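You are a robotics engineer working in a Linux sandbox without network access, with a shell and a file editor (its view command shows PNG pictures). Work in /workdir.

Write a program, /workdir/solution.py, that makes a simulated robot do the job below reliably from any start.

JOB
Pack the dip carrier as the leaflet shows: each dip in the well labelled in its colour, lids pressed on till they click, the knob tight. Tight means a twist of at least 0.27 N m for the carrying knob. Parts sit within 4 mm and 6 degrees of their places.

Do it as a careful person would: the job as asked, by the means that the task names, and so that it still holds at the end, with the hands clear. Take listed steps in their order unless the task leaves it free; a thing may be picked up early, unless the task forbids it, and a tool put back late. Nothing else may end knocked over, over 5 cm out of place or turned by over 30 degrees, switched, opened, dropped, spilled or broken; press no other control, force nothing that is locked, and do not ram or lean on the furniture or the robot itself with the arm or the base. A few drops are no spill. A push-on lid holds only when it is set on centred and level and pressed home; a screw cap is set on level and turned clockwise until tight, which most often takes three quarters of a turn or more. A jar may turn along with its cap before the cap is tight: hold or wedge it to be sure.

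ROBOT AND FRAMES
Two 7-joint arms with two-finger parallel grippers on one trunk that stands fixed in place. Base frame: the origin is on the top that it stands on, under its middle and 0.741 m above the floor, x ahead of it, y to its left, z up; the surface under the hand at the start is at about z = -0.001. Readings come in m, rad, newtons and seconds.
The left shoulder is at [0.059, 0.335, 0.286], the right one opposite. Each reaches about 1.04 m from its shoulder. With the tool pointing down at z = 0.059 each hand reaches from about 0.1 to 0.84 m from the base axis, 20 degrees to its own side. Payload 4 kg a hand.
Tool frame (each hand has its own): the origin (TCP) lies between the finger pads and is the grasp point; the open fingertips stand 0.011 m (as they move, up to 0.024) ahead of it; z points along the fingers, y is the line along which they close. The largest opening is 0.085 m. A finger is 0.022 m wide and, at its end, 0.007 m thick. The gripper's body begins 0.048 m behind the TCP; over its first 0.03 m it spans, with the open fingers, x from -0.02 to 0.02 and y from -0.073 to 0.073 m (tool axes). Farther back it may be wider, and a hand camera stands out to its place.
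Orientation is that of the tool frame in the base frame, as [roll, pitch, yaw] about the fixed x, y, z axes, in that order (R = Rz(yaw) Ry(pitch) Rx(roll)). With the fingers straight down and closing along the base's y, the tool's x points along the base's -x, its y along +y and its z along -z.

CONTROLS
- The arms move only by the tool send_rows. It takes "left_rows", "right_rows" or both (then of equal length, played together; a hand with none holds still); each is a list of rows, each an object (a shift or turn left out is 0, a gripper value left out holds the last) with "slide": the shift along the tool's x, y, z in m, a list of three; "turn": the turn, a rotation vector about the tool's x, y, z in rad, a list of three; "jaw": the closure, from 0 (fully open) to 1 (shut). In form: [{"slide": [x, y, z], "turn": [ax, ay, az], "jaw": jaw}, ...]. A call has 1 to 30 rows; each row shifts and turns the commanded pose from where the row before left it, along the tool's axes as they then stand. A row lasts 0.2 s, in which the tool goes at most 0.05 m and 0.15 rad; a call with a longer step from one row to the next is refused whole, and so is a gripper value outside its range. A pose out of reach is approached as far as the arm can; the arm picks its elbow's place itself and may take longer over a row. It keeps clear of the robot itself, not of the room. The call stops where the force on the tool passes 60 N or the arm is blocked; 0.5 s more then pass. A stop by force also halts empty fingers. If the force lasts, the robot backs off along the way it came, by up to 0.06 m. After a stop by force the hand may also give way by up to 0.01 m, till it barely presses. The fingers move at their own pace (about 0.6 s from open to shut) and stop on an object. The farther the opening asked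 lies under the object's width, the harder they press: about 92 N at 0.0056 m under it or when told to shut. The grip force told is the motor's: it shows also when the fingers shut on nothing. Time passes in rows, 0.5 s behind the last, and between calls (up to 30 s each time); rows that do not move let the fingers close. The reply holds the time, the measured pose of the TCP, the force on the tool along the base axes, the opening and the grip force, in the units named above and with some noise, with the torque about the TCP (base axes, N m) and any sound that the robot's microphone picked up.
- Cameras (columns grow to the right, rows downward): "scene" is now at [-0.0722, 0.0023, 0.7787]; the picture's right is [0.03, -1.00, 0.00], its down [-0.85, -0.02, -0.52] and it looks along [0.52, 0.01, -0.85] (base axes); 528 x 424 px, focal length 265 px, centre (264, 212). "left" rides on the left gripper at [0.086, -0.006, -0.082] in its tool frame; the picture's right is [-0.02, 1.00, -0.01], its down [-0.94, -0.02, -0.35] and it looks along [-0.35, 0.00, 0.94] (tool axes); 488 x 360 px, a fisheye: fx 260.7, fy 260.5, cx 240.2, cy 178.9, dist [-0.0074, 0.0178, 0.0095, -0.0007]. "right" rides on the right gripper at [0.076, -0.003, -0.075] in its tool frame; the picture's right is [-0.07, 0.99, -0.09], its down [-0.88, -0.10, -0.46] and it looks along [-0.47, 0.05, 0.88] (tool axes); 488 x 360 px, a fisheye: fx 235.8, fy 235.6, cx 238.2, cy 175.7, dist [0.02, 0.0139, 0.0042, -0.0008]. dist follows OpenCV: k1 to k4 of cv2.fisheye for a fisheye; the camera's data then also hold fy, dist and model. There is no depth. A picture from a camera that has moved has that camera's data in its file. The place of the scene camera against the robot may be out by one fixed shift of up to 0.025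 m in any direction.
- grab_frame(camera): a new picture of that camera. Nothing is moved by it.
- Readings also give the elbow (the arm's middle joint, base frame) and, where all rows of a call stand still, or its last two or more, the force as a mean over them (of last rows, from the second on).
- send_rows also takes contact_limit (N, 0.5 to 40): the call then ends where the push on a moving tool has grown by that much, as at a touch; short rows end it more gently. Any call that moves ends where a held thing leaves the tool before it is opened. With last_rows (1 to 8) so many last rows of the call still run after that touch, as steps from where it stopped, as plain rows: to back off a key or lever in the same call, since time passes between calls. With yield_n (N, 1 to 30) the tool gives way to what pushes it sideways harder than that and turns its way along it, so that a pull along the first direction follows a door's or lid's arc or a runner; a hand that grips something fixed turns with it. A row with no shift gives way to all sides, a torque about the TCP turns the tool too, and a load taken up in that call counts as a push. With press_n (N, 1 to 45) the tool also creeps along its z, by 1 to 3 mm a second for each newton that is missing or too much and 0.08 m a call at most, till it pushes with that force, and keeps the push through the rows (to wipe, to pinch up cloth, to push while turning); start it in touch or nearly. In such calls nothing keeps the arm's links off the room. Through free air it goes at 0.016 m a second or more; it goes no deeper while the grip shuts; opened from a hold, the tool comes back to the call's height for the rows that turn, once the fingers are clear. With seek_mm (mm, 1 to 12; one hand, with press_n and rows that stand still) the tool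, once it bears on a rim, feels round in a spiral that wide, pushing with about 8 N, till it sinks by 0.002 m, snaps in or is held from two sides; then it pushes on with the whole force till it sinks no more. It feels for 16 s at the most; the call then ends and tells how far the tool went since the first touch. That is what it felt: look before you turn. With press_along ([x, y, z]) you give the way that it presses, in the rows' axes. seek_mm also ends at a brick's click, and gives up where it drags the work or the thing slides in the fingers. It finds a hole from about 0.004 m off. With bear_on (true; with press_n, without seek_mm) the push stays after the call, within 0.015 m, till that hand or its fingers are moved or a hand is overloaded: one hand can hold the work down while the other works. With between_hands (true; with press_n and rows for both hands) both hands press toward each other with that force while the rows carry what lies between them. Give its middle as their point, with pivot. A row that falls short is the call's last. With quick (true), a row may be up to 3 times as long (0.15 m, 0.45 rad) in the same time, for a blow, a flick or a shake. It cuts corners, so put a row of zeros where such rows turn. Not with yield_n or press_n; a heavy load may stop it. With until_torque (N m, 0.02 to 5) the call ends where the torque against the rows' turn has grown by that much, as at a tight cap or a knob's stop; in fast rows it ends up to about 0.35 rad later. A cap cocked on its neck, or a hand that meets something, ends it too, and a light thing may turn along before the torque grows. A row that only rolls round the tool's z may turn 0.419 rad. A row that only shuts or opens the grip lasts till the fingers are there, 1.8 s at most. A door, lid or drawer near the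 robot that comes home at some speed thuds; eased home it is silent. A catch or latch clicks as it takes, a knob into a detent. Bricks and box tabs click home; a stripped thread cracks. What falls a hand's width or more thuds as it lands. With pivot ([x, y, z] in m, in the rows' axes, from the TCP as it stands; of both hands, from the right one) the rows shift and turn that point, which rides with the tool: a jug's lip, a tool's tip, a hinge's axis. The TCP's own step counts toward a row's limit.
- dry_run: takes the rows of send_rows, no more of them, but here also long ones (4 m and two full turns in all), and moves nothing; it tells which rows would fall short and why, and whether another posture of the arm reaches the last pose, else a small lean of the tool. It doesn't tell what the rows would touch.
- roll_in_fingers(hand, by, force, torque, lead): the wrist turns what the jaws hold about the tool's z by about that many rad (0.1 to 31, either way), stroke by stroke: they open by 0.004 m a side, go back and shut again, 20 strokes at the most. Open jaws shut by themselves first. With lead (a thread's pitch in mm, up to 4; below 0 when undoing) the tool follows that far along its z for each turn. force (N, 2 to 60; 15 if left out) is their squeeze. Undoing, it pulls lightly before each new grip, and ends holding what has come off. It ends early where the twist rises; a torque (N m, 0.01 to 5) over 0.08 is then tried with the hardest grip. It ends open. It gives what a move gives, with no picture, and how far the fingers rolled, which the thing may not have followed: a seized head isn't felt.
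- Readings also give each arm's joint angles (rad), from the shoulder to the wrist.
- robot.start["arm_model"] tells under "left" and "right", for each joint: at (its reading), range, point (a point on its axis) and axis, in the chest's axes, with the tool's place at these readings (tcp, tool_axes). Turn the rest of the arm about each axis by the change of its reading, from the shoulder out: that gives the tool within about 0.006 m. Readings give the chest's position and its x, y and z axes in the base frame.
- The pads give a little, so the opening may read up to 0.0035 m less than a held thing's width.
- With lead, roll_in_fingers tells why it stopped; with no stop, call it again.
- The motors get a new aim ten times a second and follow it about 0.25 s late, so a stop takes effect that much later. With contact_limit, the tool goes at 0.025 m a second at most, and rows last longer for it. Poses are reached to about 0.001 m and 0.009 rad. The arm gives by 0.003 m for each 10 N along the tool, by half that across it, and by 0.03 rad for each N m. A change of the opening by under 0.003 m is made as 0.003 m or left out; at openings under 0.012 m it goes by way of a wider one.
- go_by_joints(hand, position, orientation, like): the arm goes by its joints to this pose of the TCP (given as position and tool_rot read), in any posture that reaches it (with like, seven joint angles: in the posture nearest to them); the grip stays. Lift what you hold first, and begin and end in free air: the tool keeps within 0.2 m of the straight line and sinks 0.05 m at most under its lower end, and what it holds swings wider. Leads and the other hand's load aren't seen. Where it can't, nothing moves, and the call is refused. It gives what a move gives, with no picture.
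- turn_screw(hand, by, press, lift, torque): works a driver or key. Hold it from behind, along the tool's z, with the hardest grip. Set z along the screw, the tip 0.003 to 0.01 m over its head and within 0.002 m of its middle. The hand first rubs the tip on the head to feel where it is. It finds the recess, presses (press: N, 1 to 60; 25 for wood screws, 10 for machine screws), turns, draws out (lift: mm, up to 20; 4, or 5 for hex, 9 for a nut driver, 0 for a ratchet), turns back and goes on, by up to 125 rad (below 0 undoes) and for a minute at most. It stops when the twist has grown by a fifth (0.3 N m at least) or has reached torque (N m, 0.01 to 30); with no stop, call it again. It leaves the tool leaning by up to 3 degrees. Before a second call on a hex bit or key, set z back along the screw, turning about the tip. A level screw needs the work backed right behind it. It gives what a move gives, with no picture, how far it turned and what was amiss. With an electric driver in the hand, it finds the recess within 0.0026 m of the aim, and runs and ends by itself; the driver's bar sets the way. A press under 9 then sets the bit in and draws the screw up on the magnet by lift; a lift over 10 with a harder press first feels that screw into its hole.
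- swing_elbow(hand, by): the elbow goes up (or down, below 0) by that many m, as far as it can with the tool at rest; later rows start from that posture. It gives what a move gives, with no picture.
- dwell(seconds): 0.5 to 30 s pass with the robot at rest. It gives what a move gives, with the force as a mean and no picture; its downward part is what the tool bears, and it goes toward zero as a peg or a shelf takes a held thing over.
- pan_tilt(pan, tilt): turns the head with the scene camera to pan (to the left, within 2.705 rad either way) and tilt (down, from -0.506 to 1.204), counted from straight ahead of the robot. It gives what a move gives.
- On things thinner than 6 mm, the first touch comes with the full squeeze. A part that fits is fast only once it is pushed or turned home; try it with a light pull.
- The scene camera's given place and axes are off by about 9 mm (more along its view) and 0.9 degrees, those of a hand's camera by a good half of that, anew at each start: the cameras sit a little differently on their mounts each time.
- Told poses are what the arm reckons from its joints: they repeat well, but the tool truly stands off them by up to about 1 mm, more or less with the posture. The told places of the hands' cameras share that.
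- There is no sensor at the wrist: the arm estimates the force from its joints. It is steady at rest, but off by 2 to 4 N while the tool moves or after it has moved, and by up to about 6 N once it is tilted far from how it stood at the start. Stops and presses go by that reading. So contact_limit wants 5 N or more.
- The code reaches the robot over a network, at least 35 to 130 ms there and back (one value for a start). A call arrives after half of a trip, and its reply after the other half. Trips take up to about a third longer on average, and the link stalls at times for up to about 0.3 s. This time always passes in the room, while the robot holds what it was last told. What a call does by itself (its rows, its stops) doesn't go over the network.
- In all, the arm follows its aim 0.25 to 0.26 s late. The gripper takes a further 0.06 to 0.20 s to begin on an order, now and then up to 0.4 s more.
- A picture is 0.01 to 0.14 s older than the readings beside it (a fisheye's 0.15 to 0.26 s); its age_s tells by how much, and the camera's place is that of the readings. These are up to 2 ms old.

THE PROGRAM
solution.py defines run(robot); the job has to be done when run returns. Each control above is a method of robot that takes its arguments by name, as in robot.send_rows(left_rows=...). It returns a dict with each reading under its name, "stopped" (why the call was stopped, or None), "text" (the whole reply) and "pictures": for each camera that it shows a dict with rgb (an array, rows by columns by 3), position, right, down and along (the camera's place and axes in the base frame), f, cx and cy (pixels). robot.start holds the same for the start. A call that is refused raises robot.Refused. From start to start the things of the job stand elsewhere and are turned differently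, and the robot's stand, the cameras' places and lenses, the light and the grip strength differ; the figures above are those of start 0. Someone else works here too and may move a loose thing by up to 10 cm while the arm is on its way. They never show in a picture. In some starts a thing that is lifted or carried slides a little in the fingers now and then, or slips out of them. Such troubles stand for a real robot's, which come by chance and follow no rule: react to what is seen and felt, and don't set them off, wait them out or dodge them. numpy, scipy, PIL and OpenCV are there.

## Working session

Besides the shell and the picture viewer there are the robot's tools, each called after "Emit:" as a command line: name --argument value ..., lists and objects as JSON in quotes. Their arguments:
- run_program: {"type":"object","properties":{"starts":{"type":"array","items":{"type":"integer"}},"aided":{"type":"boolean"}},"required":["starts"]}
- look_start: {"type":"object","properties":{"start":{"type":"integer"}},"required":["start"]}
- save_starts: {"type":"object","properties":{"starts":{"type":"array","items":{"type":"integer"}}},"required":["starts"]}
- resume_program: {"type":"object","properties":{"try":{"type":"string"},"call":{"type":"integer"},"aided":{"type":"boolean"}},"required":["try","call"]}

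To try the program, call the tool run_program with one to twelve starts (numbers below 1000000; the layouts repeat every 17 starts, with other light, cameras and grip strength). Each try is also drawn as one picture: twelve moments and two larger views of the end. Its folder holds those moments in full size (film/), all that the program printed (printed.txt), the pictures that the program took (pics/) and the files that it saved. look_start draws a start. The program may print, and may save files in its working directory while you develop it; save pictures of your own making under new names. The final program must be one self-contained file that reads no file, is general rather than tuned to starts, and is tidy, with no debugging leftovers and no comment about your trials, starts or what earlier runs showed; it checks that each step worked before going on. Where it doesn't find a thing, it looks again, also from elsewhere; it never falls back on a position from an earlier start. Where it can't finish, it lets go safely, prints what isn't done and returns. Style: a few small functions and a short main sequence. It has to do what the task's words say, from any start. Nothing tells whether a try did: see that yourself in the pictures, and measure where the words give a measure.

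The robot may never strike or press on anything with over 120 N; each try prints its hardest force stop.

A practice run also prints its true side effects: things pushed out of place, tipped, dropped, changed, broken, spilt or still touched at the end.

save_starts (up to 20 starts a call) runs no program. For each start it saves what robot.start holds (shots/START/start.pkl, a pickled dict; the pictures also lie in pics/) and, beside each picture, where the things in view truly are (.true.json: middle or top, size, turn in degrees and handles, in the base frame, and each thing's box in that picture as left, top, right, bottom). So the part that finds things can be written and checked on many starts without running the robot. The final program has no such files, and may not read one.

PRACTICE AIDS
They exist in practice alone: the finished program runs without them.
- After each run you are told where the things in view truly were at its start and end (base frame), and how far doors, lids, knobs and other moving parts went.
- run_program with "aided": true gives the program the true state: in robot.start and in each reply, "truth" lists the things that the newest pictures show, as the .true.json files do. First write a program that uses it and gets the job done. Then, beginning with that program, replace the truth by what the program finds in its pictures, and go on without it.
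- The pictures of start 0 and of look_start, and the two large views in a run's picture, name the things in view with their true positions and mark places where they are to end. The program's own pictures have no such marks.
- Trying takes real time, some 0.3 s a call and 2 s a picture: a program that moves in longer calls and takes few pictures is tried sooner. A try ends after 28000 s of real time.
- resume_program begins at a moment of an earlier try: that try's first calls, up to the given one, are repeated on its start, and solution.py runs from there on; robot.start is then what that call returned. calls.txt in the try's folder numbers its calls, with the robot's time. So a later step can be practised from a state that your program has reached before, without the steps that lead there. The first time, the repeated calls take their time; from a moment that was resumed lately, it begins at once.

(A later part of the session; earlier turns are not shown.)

```bash
cd /workdir; cat build.sh; wc -l src/*; cat src/a_base.py src/b_vision.py
```

```text
cd /workdir; cat src/a_base.py src/b_vision.py src/c_arm.py src/d_plan.py src/e_find.py src/f_job.py $1 > solution.py; python3 -c "import solution"; wc -l solution.py
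  189 src/a_base.py
  265 src/b_vision.py
  120 src/c_arm.py
  121 src/d_plan.py
  117 src/e_find.py
  250 src/f_job.py
 1062 total
"""Pack the dip carrier: dips into their wells, lids on, keeper disc on the stud, knob tight.

Every part is round, so each is found and measured by fitting circles to the edges that the hand cameras see.
Lengths are in metres, for a set of nominal size; the set's real size is measured on the carrier.
"""
from contextlib import suppress
from dataclasses import dataclass, field, replace
from functools import partial

import cv2
import numpy as np
from scipy.ndimage import gaussian_filter1d
from scipy.optimize import least_squares, linear_sum_assignment
from scipy.spatial.transform import Rotation

UP = np.array([0.0, 0.0, 1.0])
FINGERS_DOWN = np.diag([1.0, -1.0, -1.0])
WRIST_TO_TCP = 0.31
FULL_OPENING = 0.085
IMPOSSIBLE = 100.0  # the cost of a pose that cannot be taken
FAINT_EDGE = 0.03   # a step in log brightness that is about as large as the grain

# The carrier; heights count from its top face.
CARRIER_RADIUS, CARRIER_THICKNESS = 0.1195, 0.019
WELL_CIRCLE, WELL_RADIUS, LABEL_CIRCLE = 0.0705, 0.0217, 0.1075
STUD_TOP = 0.0562
THREAD_LEAD = 0.00125 / (2 * np.pi)  # per radian
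TIGHT_TORQUE = 0.45  # the 0.27 N m asked for, with room for the error of the reading
WELLS = range(6)
BOARD_DISTANCE = 0.28  # from the carrier to the middle of either board


@dataclass(eq=False)
class Kind:
    """The shape of a part. Depths count down from the middle of its top."""
    name: str
    radius: float
    height: float
    grip_radius: float
    grip_depth: float    # where the pads touch it
    finger_depth: float  # how far down the fingertips may go
    squeeze: float       # how far under its width the jaws are sent
    seat: float          # its top above the carrier when it has been set on
    entry: float         # the last stretch down to its seat, which is gone by feel
    contours: tuple      # each is the envelope of some rings (radius, depth); inner edges have negative radii


POT = Kind("dip", 0.0244, 0.0350, 0.0242, 0.001, 0.0150, 0.0009, 0.0224, 0.020, (
    [(0.0241, 0.0009), (0.0245, 0.0022)], [(0.0241, 0.0009), (0.0245, 0.0022), (0.018, 0.035)],
    [(-0.0227, 0.0006), (-0.0227, 0.0045)]))
LID = Kind("lid", 0.0273, 0.0098, 0.0272, 0.004, 0.0085, 0.0030, 0.0272, 0.012, (
    [(0.0275, 0.0034), (0.0267, 0.0015)], [(0.0267, 0.0015), (0.0275, 0.0034), (0.0273, 0.0095)],
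    [(0.0246, 0.004)], [(0.0247, 0.0095)]))
DISC = Kind("keeper disc", 0.0535, 0.0157, 0.0146, 0.005, 0.0100, 0.0035, 0.0423, 0.036, (
    [(0.0538, 0.0123), (0.0535, 0.0157)], [(0.0147, 0.0003)], [(0.0041, 0.0)]))
KNOB = Kind("knob", 0.0186, 0.0392, 0.0183, 0.011, 0.0260, 0.0035, 0.0892, 0.012, (
    [(0.018, 0.0032), (0.0148, 0.0), (0.018, 0.014), (0.0115, 0.039)], [(0.0148, 0.0)]))
KINDS = POT, LID, DISC, KNOB  # in the leaflet's order


class Setback(Exception):
    """A step did not work."""


# ---------------------------------------------------------------- geometry

def rot(vector):
    return Rotation.from_rotvec(vector).as_matrix()


def turn_between(a, b):
    """The rotation vector, in the axes a, that turns them into the axes b."""
    return Rotation.from_matrix(a.T @ b).as_rotvec()


def wrap(angle):
    return (angle + np.pi) % (2 * np.pi) - np.pi


def level(angle):
    """The level unit vector(s) at this bearing."""
    return np.stack([np.cos(angle), np.sin(angle), np.zeros_like(angle)], -1)


def bearing(vector):
    return np.arctan2(vector[..., 1], vector[..., 0])


def norm(vector):
    return np.linalg.norm(vector, axis=-1)


def tilt_to(axis):
    """The smallest rotation that takes the vertical to this axis."""
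    hinge = np.cross(UP, axis)
    return rot(hinge / (norm(hinge) + 1e-12) * np.arctan2(norm(hinge), axis[2]))


def fingertip(opening):
    """How far the fingertips stand ahead of the TCP: they swing on parallel links."""
    return 0.0248 - 0.052 + np.sqrt(0.052 ** 2 - (opening / 2 - 0.0085) ** 2)


@dataclass(eq=False)
class Part:
    kind: Kind
    scale: float
    top: np.ndarray
    axis: np.ndarray = field(default_factory=UP.copy)
    support: float = 0.0       # how well the pictures bore it out
    colour: np.ndarray = None
    well: int = None           # where a dip or a lid belongs

    @property
    def width(self):
        return 2 * self.kind.grip_radius * self.scale


@dataclass
class Carrier:
    centre: np.ndarray
    yaw: float
    scale: float

    def aligned(self, yaw):
        """The same carrier with its wells counted from the one nearest to this bearing."""
        return replace(self, yaw=yaw + wrap(6 * (self.yaw - yaw)) / 6)

    def outward(self, well):
        return level(self.yaw + well * np.pi / 3)

    def point(self, well=None, height=0.0):
        """A point over the middle of a well, or over the stud."""
        aside = 0.0 if well is None else WELL_CIRCLE * self.outward(well)
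        return self.centre + self.scale * (aside + height * UP)


@dataclass
class Hold:
    """Where a point and an axis through it lie in the tool's frame."""
    offset: np.ndarray
    axis: np.ndarray

    @staticmethod
    def leaning(offset, lean):
        """A positive lean lifts the camera's side of the hand."""
        return Hold(np.array(offset, float), np.array([np.sin(lean), 0.0, -np.cos(lean)]))

    @staticmethod
    def found(part, position, axes):
        return Hold((part.top - position) @ axes, part.axis @ axes)

    @staticmethod
    def grasping(part, lean):
        """The deepest grip on a part that keeps the fingertips' lower corners off what lies under them."""
        kind, shift = part.kind, -0.008 * np.sin(lean)
        room = (kind.finger_depth - kind.grip_depth) * part.scale - (0.011 - abs(shift)) * abs(np.sin(lean))
        hold = Hold.leaning([shift, 0, fingertip(part.width) - min(0.011, room / np.cos(lean))], lean)
        return replace(hold, offset=hold.offset + kind.grip_depth * part.scale * hold.axis)

    def pose(self, point, heading, axis=UP):
        """The tool pose(s) that bring the held point and axis there, with the camera toward the heading(s)."""
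        axes = tilt_to(axis) @ rot(np.multiply.outer(heading, UP)) @ tilt_to(FINGERS_DOWN @ self.axis).T @ FINGERS_DOWN
        return point - axes @ self.offset, axes


def gripper_pieces(opening):
    """The corners of the convex pieces of the gripper that its camera can see, in the tool's frame."""
    tip, half = fingertip(opening), opening / 2
    pad = [(0.012, half - 0.001, tip), (0.012, half + 0.009, tip), (0.012, half + 0.017, tip - 0.022),
           (0.012, half - 0.001, tip - 0.04), (0.012, half + 0.02, tip - 0.04)]
    links = [(0.02, half, tip - 0.04), (0.02, half + 0.033, tip - 0.04), (0.02, 0.073, -0.06), (0.02, 0.012, -0.06)]
    body = [(0.02, 0.045, -0.054), (0.04, 0.02, -0.056), (0.04, 0.0, -0.056), (0.04, 0.0, -0.09), (0.04, 0.045, -0.09)]
    return [np.array([(end * x, side * y, z) for x, y, z in piece for end in (-1, 1)])
            for piece in (pad, links, body) for side in (-1, 1)]


def hand_points(opening):
    """Points on the outside of the fingers, their links, the gripper's body and the camera, in the tool's frame."""
    tip, half = fingertip(opening), opening / 2
    fingers = [(x * wide, side * (half + out), tip - back)
               for wide, out, back in [(0.011, 0.007, 0), (0.011, 0.015, 0.022), (0.02, 0.033, 0.045)]
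               for x in (-1, 0, 1) for side in (-1, 1)]
    links = [(x, y, -0.048) for x in (-0.02, 0.02) for y in (-0.073, 0.073)]
    body = [(*0.045 * level(a)[:2], z) for a in np.arange(8) * np.pi / 4 for z in (-0.055, -0.18, -WRIST_TO_TCP)]
    camera = [(x, y, z) for x, z in [(0.06, -0.066), (0.102, -0.07), (0.102, -0.115)] for y in (-0.048, -0.016, 0.016, 0.048)]
    return np.array(fingers + links + body + camera)


# ---------------------------------------------------------------- seeing

class View:
    """A picture of a hand's fisheye camera, and where points of the room fall in it."""

    def __init__(self, picture, arm):
        self.arm, self.picture = arm, picture
        self.rgb = picture["rgb"].astype(np.float32)
        self.tone = np.log(self.rgb + 30)  # shows edges as strongly in the shade as in the light
        self.free = np.zeros(self.rgb.shape[:2], np.float32)
        self.free[4:-4, 4:-4] = 1
        position, axes = arm.pose
        for piece in gripper_pieces(arm.read("grip_width")):
            self.cover(position + piece @ axes.T)

    @property
    def camera(self):
        """The camera's place and axes, corrected for how it really sits on its mount."""
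        axes = np.transpose([self.picture[name] for name in ("right", "down", "along")])
        return self.picture["position"] + axes @ self.arm.mount[:3], axes @ rot(self.arm.mount[3:])

    def project(self, points):
        (place, axes), lens = self.camera, self.picture
        rays = (points - place) @ axes
        aside = norm(rays[..., :2]) + 1e-12
        angle = np.arctan2(aside, rays[..., 2])
        bent = angle * np.polyval([*lens["dist"][::-1], 1], np.minimum(angle, 1.5) ** 2)
        return rays[..., :2] * (bent / aside)[..., None] * (lens["f"], lens["fy"]) + (lens["cx"], lens["cy"])

    def cover(self, points):
        """Disregard what lies behind a convex body."""
        cv2.fillConvexPoly(self.free, cv2.convexHull(self.project(points).round().astype(np.int32)), 0)

    def trace(self, outline):
        """An outline's pixels, and the unit normals there."""
        points, tangents = outline
        pixels, ahead = self.project(np.stack([points, points + 1e-4 * tangents]))
        normals = (ahead - pixels)[:, ::-1] * (1, -1)
        return pixels, normals / norm(normals)[:, None]

    def edges(self, pixels, normals, reach):
        """At each half pixel along each normal: how clear an edge of that direction is there, and its exact offset."""
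        across, along = np.arange(-reach - 1.5, reach + 1.6, 0.5), np.arange(-3, 4)
        offsets = across[:, None] * normals[:, None, None] + along[:, None, None] * (normals[:, None, None, ::-1] * (1, -1))
        patches = sample(self.tone, pixels[:, None, None] + offsets)
        steps = norm((patches[:, :, 4:] - patches[:, :, :-4]).mean(1))
        askew = norm((patches[:, 2:, 3:-3] - patches[:, :-2, 3:-3]).mean(1))
        before, step, after = steps[:, :-2], steps[:, 1:-1], steps[:, 2:]
        clear = step ** 2 / (step ** 2 + (3 * askew) ** 2 + FAINT_EDGE * step + 1e-9) * (step >= before) * (step > after)
        exact = across[3:-3] + 0.25 * (after - before) / np.maximum(2 * step - before - after, 1e-6)
        return clear * sample(self.free, pixels[:, None] + offsets[:, 3, 3:-3]), exact

    def support(self, outline):
        """The share of an outline's free part that has an edge under it."""
        pixels, normals = self.trace(outline)
        clear, offsets = self.edges(pixels, normals, 2)
        found = (clear * np.exp(-offsets ** 2)).max(1)
        return found.sum() / max(sample(self.free, pixels).sum(), 0.4 * len(pixels))


def sample(image, pixels):
    """The image's values at any array of pixel positions."""
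    rows = pixels.reshape(len(pixels), -1, 2).astype(np.float32)
    values = cv2.remap(image, rows, None, cv2.INTER_LINEAR, borderMode=cv2.BORDER_REPLICATE)
    return values.reshape(pixels.shape[:-1] + image.shape[2:])


def ring(centre, radius, axis=UP, count=48):
    """An outline: points of a circle, and the tangents there."""
    outward = level(np.arange(count) * 2 * np.pi / count) @ tilt_to(axis).T
    return np.array([centre + radius * outward, np.cross(axis, outward)])


def level_grid(middle, half, pitch):
    steps = np.arange(-half, half, pitch)
    return middle + np.stack(np.meshgrid(steps, steps, 0.0), -1)[:, :, 0]


def edge_field(views, grid):
    """The edges on a level grid as doubled angles, so that light-to-dark counts as dark-to-light; and how often it is seen."""
    edges, seen = 0, 0
    for view in views:
        pixels = view.project(grid)
        tone, free = cv2.GaussianBlur(sample(view.tone, pixels), (0, 0), 0.7), sample(view.free, pixels)
        slope = np.gradient(tone, axis=1) + 1j * np.gradient(tone, axis=0)
        edges = edges + free * (slope ** 2).sum(-1) / ((abs(slope) ** 2).sum(-1) + (FAINT_EDGE / 2) ** 2)
        seen = seen + free
    return edges, seen


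def ring_scores(edges, seen, radius):
    """For each cell of an edge field: how well (up to 1) a ring of this radius, in cells, shows round it."""
    steps = np.arange(-int(radius) - 3, int(radius) + 4)
    spokes = steps + 1j * steps[:, None]
    band = np.exp(-(abs(spokes) - radius) ** 2)
    wanted = band * np.exp(2j * np.angle(spokes))
    gather = partial(cv2.filter2D, ddepth=-1, borderType=cv2.BORDER_CONSTANT)
    found = gather(edges.real.copy(), kernel=wanted.real) + gather(edges.imag.copy(), kernel=wanted.imag)
    return found / (gather(seen, kernel=band) + 0.3 * band.sum())


def fit(views, outline, guess, spread, reach):
    """Adjust numbers, within about their spread, till outline(numbers, view) lies on edges within `reach` pixels."""
    numbers, spread = np.array(guess, float), np.array(spread)
    scattered = np.random.default_rng(0).normal(size=(150, len(numbers))) * np.linspace(0, 1.2, 150)[:, None]
    for tries, blurs in ((scattered, (2.5, 1.5, 1.0, 0.7)), (0.3 * scattered[::3], (1.0, 0.7)), (scattered[:1], (0.7,))):
        evidence = []
        for view in views:
            pixels, normals = view.trace(outline(numbers, view))
            moved = np.array([view.project(outline(numbers + nudge, view)[0]) for nudge in np.diag(0.01 * spread)])
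            evidence.append((100 * ((moved - pixels) * normals).sum(2).T, *view.edges(pixels, normals, reach)))
        numbers = numbers + spread * settle(tries, (guess - numbers) / spread, blurs, *map(np.concatenate, zip(*evidence)))
    return numbers


def settle(tries, home, blurs, slopes, clear, offsets):
    """Let many trial changes be drawn to the edges near them, and weakly toward home. Returns the best of them."""
    count, size = slopes.shape
    squares = (slopes[:, :, None] * slopes[:, None]).reshape(count, -1)
    for blur in blurs:
        near, pull = (gaussian_filter1d(each, 2 * blur, mode="constant") * 5 * blur for each in (clear, clear * offsets))
        for _ in range(4):
            cells = np.arange(count), np.clip(np.rint(2 * tries @ slopes.T).astype(int) + near.shape[1] // 2, 0, near.shape[1] - 1)
            trust = 1 / (near[cells] + 0.5) / (2 * blur) ** 2
            stiffness = ((trust * near[cells]) @ squares).reshape(-1, size, size) + np.eye(size)
            tries = np.linalg.solve(stiffness, ((trust * pull[cells]) @ slopes + home)[..., None])[..., 0]
    return tries[np.argmax(near[cells].sum(1) - 0.5 * norm(tries - home) ** 2)]


def spot_carrier(views, middle, half, scales=(0.94, 0.97, 1.0, 1.03, 1.06, 1.09, 1.12)):
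    """The best match for a rim round six wells near a place, with its score."""
    pitch = 0.003
    grid = level_grid(middle, half + 0.14, pitch)
    edges, seen = edge_field(views, grid)
    yaws = np.radians(np.arange(0, 360, 1.5)).reshape(6, -1)
    found = []
    for scale in scales:
        rims, wells = (ring_scores(edges, seen, radius * scale / pitch) for radius in (CARRIER_RADIUS, WELL_RADIUS))
        rows, columns = np.unravel_index(np.argsort(-rims, None)[:200], rims.shape)
        cells = np.stack([columns, rows], 1)[:, None, None] + level(yaws)[..., :2] * WELL_CIRCLE * scale / pitch
        scores = (rims[rows, columns][:, None] + sample(wells, cells).mean(1)) / 2
        place, yaw = np.unravel_index(scores.argmax(), scores.shape)
        found.append((scores.max(), Carrier(grid[rows[place], columns[place]], yaws[0, yaw], scale)))
    return max(found, key=lambda each: each[0])


def carrier_outline(carrier, wells=WELLS):
    rings = [ring(carrier.point(well), WELL_RADIUS * carrier.scale, count=24) for well in wells]
    return np.concatenate([ring(carrier.centre, CARRIER_RADIUS * carrier.scale, count=96), *rings], 1)


def calibrate(views, carrier):
    """Find how a camera sits on its hand, and with it the carrier. Returns None if the views disagree."""
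    def outline(numbers, view):
        view.arm.mount = numbers[5:]
        return carrier_outline(Carrier(numbers[:3], *numbers[3:5]))

    def misses(numbers):
        gaps = [view.project(outline(numbers, view)[0]) - pixels for view, pixels in zip(views, spotted)]
        return np.append(np.array(gaps)[:, ::12], (numbers - guess) / spread)

    spotted = []
    for view in views:
        seen = spot_carrier([view], carrier.centre, 0.02, carrier.scale + np.arange(-4, 5) * 0.025)[1]
        spotted.append(view.project(carrier_outline(seen.aligned(carrier.yaw))[0]))
    guess = np.array([*carrier.centre, carrier.yaw, carrier.scale, 0, 0, 0, 0, 0, 0])
    spread = np.array([0.02, 0.02, 0.01, 0.1, 0.05] + [0.005] * 3 + [0.015] * 3)
    rough = least_squares(misses, guess, x_scale=spread, loss="soft_l1").x
    numbers = fit(views, outline, rough, [0.001] * 3 + [0.01] * 2 + [0.001] * 3 + [0.004] * 3, 8)
    agreed = min(view.support(outline(numbers, view)) for view in views) > 0.45
    return Carrier(numbers[:3], *numbers[3:5]) if agreed else None


def part_outline(part, view):
    """A part's contours as a view shows them."""
    outward, tangents = ring(0, 1, part.axis)
    eye = view.camera[0] - part.top
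    contours = []
    for contour in part.kind.contours:
        radii, depths = np.transpose(contour) * part.scale
        seen = np.argmax((radii - (outward @ eye)[:, None]) / (eye @ part.axis + depths), 1)
        contours.append([part.top + radii[seen, None] * outward - depths[seen, None] * part.axis, tangents])
    return np.concatenate(contours, 1)


def rim_support(part, view):
    return view.support(part_outline(part, view)[:, :48])


def fit_part(views, part, spread=(0.003, 0.003, 0.003, 0.2, 0.2), axes=np.eye(3), reach=12):
    """A part shifted along three axes and tilted about the first two onto its edges."""
    def moved(numbers):
        return replace(part, top=part.top + axes @ numbers[:3], axis=rot(axes[:, :2] @ numbers[3:]) @ part.axis)

    found = moved(fit(views, lambda numbers, view: part_outline(moved(numbers), view), np.zeros(5), spread, reach))
    return replace(found, support=np.mean(sorted(rim_support(found, view) for view in views)[-3:]))


def fit_carrier(view, carrier, wells):
    """A carrier slid and turned onto the edges of its rim and its empty wells, or None if it isn't there."""
    def moved(numbers):
        return Carrier(carrier.centre + numbers[:3], carrier.yaw + numbers[3], carrier.scale)

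    spread = 0.004, 0.004, 0.0005, 0.04
    found = moved(fit([view], lambda numbers, _: carrier_outline(moved(numbers), wells), np.zeros(4), spread, 20))
    return found if view.support(carrier_outline(found, wells)) > 0.35 else None


def spot_parts(views, kind, scale, middle, half, count):
    """The likeliest places of parts of a kind, standing on the table round `middle` or on a board there."""
    pitch, (radius, depth) = 0.0015, np.multiply(kind.contours[0][0], scale)
    grids = np.array([level_grid(middle + (lift + kind.height * scale - depth) * UP, half, pitch) for lift in (0, 0.005, 0.01)])
    scores = np.array([ring_scores(*edge_field(views, grid), radius / pitch) for grid in grids])
    parts = []
    for _ in range(count):
        place = grids[np.unravel_index(scores.argmax(), scores.shape)]
        parts.append(Part(kind, scale, place + depth * UP))
        scores[norm((grids - place)[..., :2]) < radius] = -1
    return parts


def colour_at(views, points):
    """The colour of a patch, from its most vivid pixels: those without glare, shadow or lettering."""
    pixels = [view.project(points) for view in views]
    colours = np.concatenate([sample(view.rgb, each)[sample(view.free, each) == 1] for view, each in zip(views, pixels)])
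    if len(colours) < 20:
        return np.full(3, np.nan)
    return np.median(colours[np.argsort(-np.ptp(colours, axis=1))[:len(colours) // 4]], 0)


def label_colours(views, carrier):
    patch = level_grid(np.zeros(3), 1, 0.1) * (0.006, 0.021, 0) + (LABEL_CIRCLE, 0, 0)
    turns = [rot(bearing(carrier.outward(well)) * UP) for well in WELLS]
    return np.array([colour_at(views, carrier.centre + carrier.scale * patch @ turn.T) for turn in turns])


def dip_colour(views, pot):
    return colour_at(views, level_grid(pot.top - 0.0045 * pot.axis, 0.011, 0.001))


def colour_gaps(colours, others):
    """How unlike each of some colours is to each of some others. Paleness counts only where it is near to white."""
    def traits(rgb):
        hue, saturation, value = cv2.cvtColor(np.float32([rgb]) + 1, cv2.COLOR_RGB2HSV)[0].T
        return 3 * np.minimum(saturation, 0.5)[:, None] * level(1.5 * wrap(np.radians(hue))) + 1.2 * np.log(value)[:, None] * UP

    return np.nan_to_num(norm(traits(colours)[:, None] - traits(others)) ** 2)


def toward_blue_board(views, middle):
    """The level direction across the layout from the green board to the blue one."""
    sides = level(np.radians(np.arange(0, 360, 2)))
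    board = level_grid(np.array([BOARD_DISTANCE, 0, 0]), 0.14, 0.01).reshape(-1, 3)
    points = middle + board[:, :1] * sides[:, None] + board[:, 1:2] * np.cross(UP, sides)[:, None]
    blues = greens = seen = 0
    for view in views:
        pixels = view.project(points)
        (red, green, blue), free = np.moveaxis(sample(view.tone, pixels), -1, 0), sample(view.free, pixels)
        blues = blues + free * (blue > red + 0.12) * (blue > green)
        greens = greens + free * (green > red + 0.12) * (green > blue + 0.08)
        seen = seen + free
    blues, greens = ((each / np.maximum(seen, 1)).mean(1) for each in (blues, greens))
    return sides[np.argmax(gaussian_filter1d(blues + np.roll(greens, len(sides) // 2), 3, mode="wrap"))]
```

```bash
cd /workdir; cat src/c_arm.py src/d_plan.py
```

```text
# ---------------------------------------------------------------- moving one arm

class Arm:
    """One arm with its gripper and camera. `aim` is the pose that the rows have commanded so far."""

    def __init__(self, robot, side):
        self.robot, self.side, self.reply = robot, side, robot.start
        self.shoulder = np.add(robot.start["chest position"], robot.start["arm_model"][side]["point"][1])
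        self.aim = self.pose
        self.mount = np.zeros(6)  # shift and turn of the camera against its told place
        self.heard = ""
        self.parked = False

    def read(self, name):
        return self.reply[f"{self.side}_{name}"]

    @property
    def pose(self):
        return np.array(self.read("position")), Rotation.from_euler("xyz", self.read("tool_rot")).as_matrix()

    def picture(self):
        return View(self.listen(self.robot.grab_frame(camera=self.side))["pictures"][self.side], self)

    def listen(self, reply):
        self.heard += " ".join(line for line in reply["text"].splitlines() if line.startswith("heard"))
        return reply

    def send(self, rows, **options):
        """Play rows. Returns whether a limit among the options ended them; any other stop is a setback."""
        for first in range(0, len(rows), 30):
            self.reply = self.listen(self.robot.send_rows(**{f"{self.side}_rows": rows[first:first + 30]}, **options))
            lines = self.reply["text"].splitlines()
            stop = self.reply["stopped"] or next((line for line in lines if "out of reach" in line), None)
            if stop and "asked" in stop:
                return True
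            if stop:
                self.aim = self.pose
                raise Setback(stop)
        return False

    def follow(self, poses, opening=None, settle=False, **options):
        """Go through poses, one row each; `settle` lets the arm come to rest, as for a picture."""
        rows = [{"slide": (a[1].T @ (b[0] - a[0])).tolist(), "turn": turn_between(a[1], b[1]).tolist()}
                for a, b in zip([self.aim] + poses, poses)]
        if opening is not None:
            rows[0]["jaw"] = max(0.0, 1 - opening / FULL_OPENING)
        self.aim = poses[-1]
        stopped = self.send(rows + [{}] * 2 * settle, **options)
        if settle and not stopped:
            (told, told_axes), (real, real_axes) = self.aim, self.pose
            trust = 1.0 if norm(real - told) > 0.003 else 0.3
            self.aim = told + trust * (real - told), told_axes @ rot(0.2 * turn_between(told_axes, real_axes))
        return stopped

    def line(self, position, axes=None, step=0.03, **options):
        start, start_axes = self.aim
        turn = np.zeros(3) if axes is None else turn_between(start_axes, axes)
        count = int(max(norm(position - start) / step, norm(turn) / 0.14)) + 1
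        shares = np.arange(1, count + 1) / count
        return self.follow([(start + t * (position - start), start_axes @ rot(t * turn)) for t in shares], **options)

    def rise(self, by, **options):
        return self.line(self.aim[0] + by * UP, **options)

    def feel_down(self, by, force=6.0, step=0.003):
        """Sink until something is touched. Returns how far the tool went."""
        start, axes = self.aim
        if self.rise(-by, step=step, contact_limit=force):
            self.aim = np.append(start[:2], self.pose[0][2]), axes
        return start[2] - self.aim[0][2]

    def jaws(self, opening):
        self.send([{"jaw": float(np.clip(1 - opening / FULL_OPENING, 0, 1))}, {}])

    def grip_force(self):
        forces = []
        for _ in range(3):
            self.send([{}])
            forces.append(self.read("gripper_force"))
        return np.mean(forces)

    def back_off(self, by):
        """Rise with nothing held; parting from a thing that both fingers touched may stop the first attempt."""
        goal = np.append(self.aim[0][:2], self.pose[0][2] + by)
        for _ in range(2):
            with suppress(Setback):
                return self.line(goal, step=0.012)

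    def polar(self, position, axes):
        """A pose as the wrist's distance and bearing from the shoulder, the TCP's height, the wrist's twist, the lean."""
        wrist = position - WRIST_TO_TCP * axes[..., 2] - self.shoulder
        upright = Rotation.from_matrix(axes @ FINGERS_DOWN)
        heading = 2 * np.arctan2(*upright.as_quat()[..., 2:].T)
        lean = (Rotation.from_rotvec(np.multiply.outer(-heading, UP)) * upright).as_rotvec()
        return np.array([norm(wrist[..., :2]), bearing(wrist), position[..., 2], wrap(heading - bearing(wrist)), *lean.T[:2]])

    def from_polar(self, distance, azimuth, height, twist, *lean):
        axes = rot((azimuth + twist) * UP) @ rot([*lean, 0]) @ FINGERS_DOWN
        position = self.shoulder + distance * level(azimuth) + WRIST_TO_TCP * axes[:, 2]
        return np.append(position[:2], height), axes

    def arc(self, pose, height):
        """Poses that lead up to a height, round the shoulder and down to a pose, never through the wrist's end stop."""
        start, end = self.polar(*self.aim), self.polar(*pose)
        twist = self.read("joint angles")[6] * (-1 if self.side == "left" else 1)
        start[3] = twist + wrap(start[3] - twist) if abs(start[3]) > 2.6 else start[3]
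        stations = np.array([start, start, end, end])
        stations[1:3, 2] = np.maximum(stations[1:3, 2], height)
        above = stations[1:3, 2] + WRIST_TO_TCP - self.shoulder[2]
        stations[1:3, 0] = np.minimum(stations[1:3, 0], np.sqrt(0.722 ** 2 - above ** 2))
        poses = []
        for a, b in zip(stations, stations[1:]):
            out, round_, up, twist, *lean = b - a
            way = norm([out, round_ * max(a[0], b[0]), up]) + WRIST_TO_TCP * (
                norm(lean) + abs(round_ + twist) * max(norm(a[4:]), norm(b[4:])))
            count = int(np.ceil(max(way / 0.04, (np.hypot(round_ + twist, norm(lean))) / 0.125) - 1e-6))
            poses += [self.from_polar(*(a + (b - a) * (i + 1) / count)) for i in range(count)]
        return poses or [pose]


# ---------------------------------------------------------------- the bench and the ways over it

@dataclass
class Stance:
    """An arm's way to stand at a point."""
    arm: Arm
    hold: Hold
    heading: float
    cost: float

    def pose(self, point, axis=UP):
        return self.hold.pose(point, self.heading, axis)


class Bench:
    """What is known of the things on the bench, and collision-free moves among them."""

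    def __init__(self, robot):
        self.arms = [Arm(robot, "left"), Arm(robot, "right")]
        self.carrier = None
        self.labels = None  # the colour of each well's label
        self.middle = None  # the middle of the layout, on the table between the two boards
        self.back = None    # the level direction from there toward the leaflet
        self.boards = {}    # for each kind of part, the middle of the board that it is laid out on
        self.loose = []
        self.packed = []
        self.surveys = 0

    def nearest(self, point):
        return min(self.arms, key=lambda arm: norm(arm.shoulder - point) + 0.15 * arm.parked)

    def seat(self, part):
        return self.carrier.point(part.well, part.kind.seat)

    def vacant(self, kind):
        """The wells that still lack a part of this kind; None stands for the stud."""
        taken = [part.well for part in self.packed if part.kind is kind]
        return [well for well in (WELLS if kind in (POT, LID) else [None]) if well not in taken]

    def stock(self, kind):
        return [part for part in self.loose if part.kind is kind]

    def note_carrier(self, carrier):
        self.carrier = carrier
        for part in self.packed:
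            part.top = self.seat(part)

    def obstacles(self, target):
        """Upright cylinders as rows of x, y, top and radius, for all but the parts at the target."""
        carrier = self.carrier
        rows = [(*carrier.centre, CARRIER_RADIUS * carrier.scale), (*carrier.point(None, STUD_TOP), 0.006), (0, 0, 1, 0.06)]
        rows += [(*arm.shoulder, 0.05) for arm in self.arms]
        for part in self.loose + self.packed:
            if norm((part.top - target)[:2]) > 0.01:
                radius = part.kind.radius * part.scale
                rows.append((*(part.top + radius * norm(part.axis[:2]) * UP), radius))
        return np.array(rows)

    def clearance(self, positions, axes, opening, target):
        """For each tool pose, the hand's room toward things on the bench, and toward the leaflet and the wall."""
        points = positions[:, None] + hand_points(opening) @ np.swapaxes(axes, 1, 2)
        things = self.obstacles(target)
        apart = points[:, :, None] - things[:, :3]
        room = np.maximum(norm(apart[..., :2]) - things[:, 3], apart[..., 2]).min((1, 2))
        relative = points - self.middle
        beside = np.clip(abs(relative @ np.cross(UP, self.back)) - 0.26, 0, 0.06)
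        limit = np.minimum(0.158 + 0.53 * relative[..., 2] + beside, 0.34)
        return room, (limit - relative @ self.back).min(1)

    def stance(self, arm, hold, point, axis=UP, opening=FULL_OPENING, twist=None):
        """The heading at which an arm stands best at a point: within reach, clear, and near a wished twist."""
        headings = np.arange(48) * np.pi / 24
        positions, axes = hold.pose(point, headings, axis)
        reach = norm(positions - WRIST_TO_TCP * axes[..., 2] - arm.shoulder)
        twists = arm.polar(positions, axes)[3]
        room, room_behind = self.clearance(positions, axes, opening, point)
        cost = (0.15 * twists ** 2 if twist is None else abs(twists - twist)) + 3 * abs(hold.axis[0])
        cost += norm(axes[:, :2, 2]) + 15 * abs(axes[:, 2, 1])
        cost += 300 * np.maximum(0.012 - room, 0) + 100 * np.maximum(0.03 - room_behind, 0)
        cost += 40 * np.maximum(0.28 - reach, 0) + 40 * np.maximum(reach - 0.69, 0)
        cost += IMPOSSIBLE * ((reach < 0.255) | (reach > 0.712) | (abs(twists) > 2.5) | (room < 0) | (room_behind < -0.01))
        return Stance(arm, hold, headings[cost.argmin()], cost.min())

    def travel(self, arm, pose, opening=None, height=0.15):
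        """Take a hand to a pose by way of a height, or higher where that is needed to pass the leaflet."""
        self.make_way(arm, pose[0])
        for extra in (0, 0.04, 0.08, 0.14):
            path = arm.arc(pose, height + extra)
            _, room = self.clearance(*map(np.array, zip(arm.aim, *path)), FULL_OPENING, pose[0])
            if room.min() >= min(0.02, room[0], room[-1]):
                break
        arm.follow(path, opening, settle=True)

    def make_way(self, arm, point):
        """Get the other arm out of the way of this one."""
        other = self.arms[arm is self.arms[0]]
        if not other.parked or norm((other.aim[0] - point)[:2]) < 0.25:
            self.park(other, point)
        arm.parked = False

    def park(self, arm, away_from):
        """Fold an arm high up, as far from a point as it can be without leaving the space over the work."""
        poses = [arm.from_polar(0.2, azimuth, 0.42, 0, 0, 0) for azimuth in np.linspace(-1.8, 1.8, 25)]
        cameras = np.array([position + 0.1 * axes[:, 0] for position, axes in poses])
        relative = cameras - self.middle
        outside = np.maximum(abs(relative @ np.cross(UP, self.back)) - 0.58, relative @ self.back - 0.18)
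        pose = poses[np.argmax(norm((cameras - away_from)[:, :2]) - 10 * np.maximum(outside, 0))]
        arm.follow(arm.arc(pose, 0.26), settle=True)
        arm.parked = True

    def look(self, arm, point, offset, lean=0.0, twist=None, opening=FULL_OPENING):
        """Take a picture with a point at an offset in the tool's frame, leaning as wished as far as reach allows."""
        leans = lean + np.array([0, 0.15, -0.15, 0.3, -0.3, 0.45, -0.45, 0.6, -0.6, -0.8])
        stances = [self.stance(arm, Hold.leaning(offset, each), point, twist=twist) for each in leans]
        costs = [s.cost - 4 * abs(np.sin(each)) + 6 * abs(each - lean) for s, each in zip(stances, leans)]
        pose = stances[np.argmin(costs)].pose(point)
        near = norm(pose[0] - arm.aim[0]) < 0.12 and norm(turn_between(arm.aim[1], pose[1])) < 0.5
        self.travel(arm, pose, opening, 0.12 if near else 0.15)
        return arm.picture()
```

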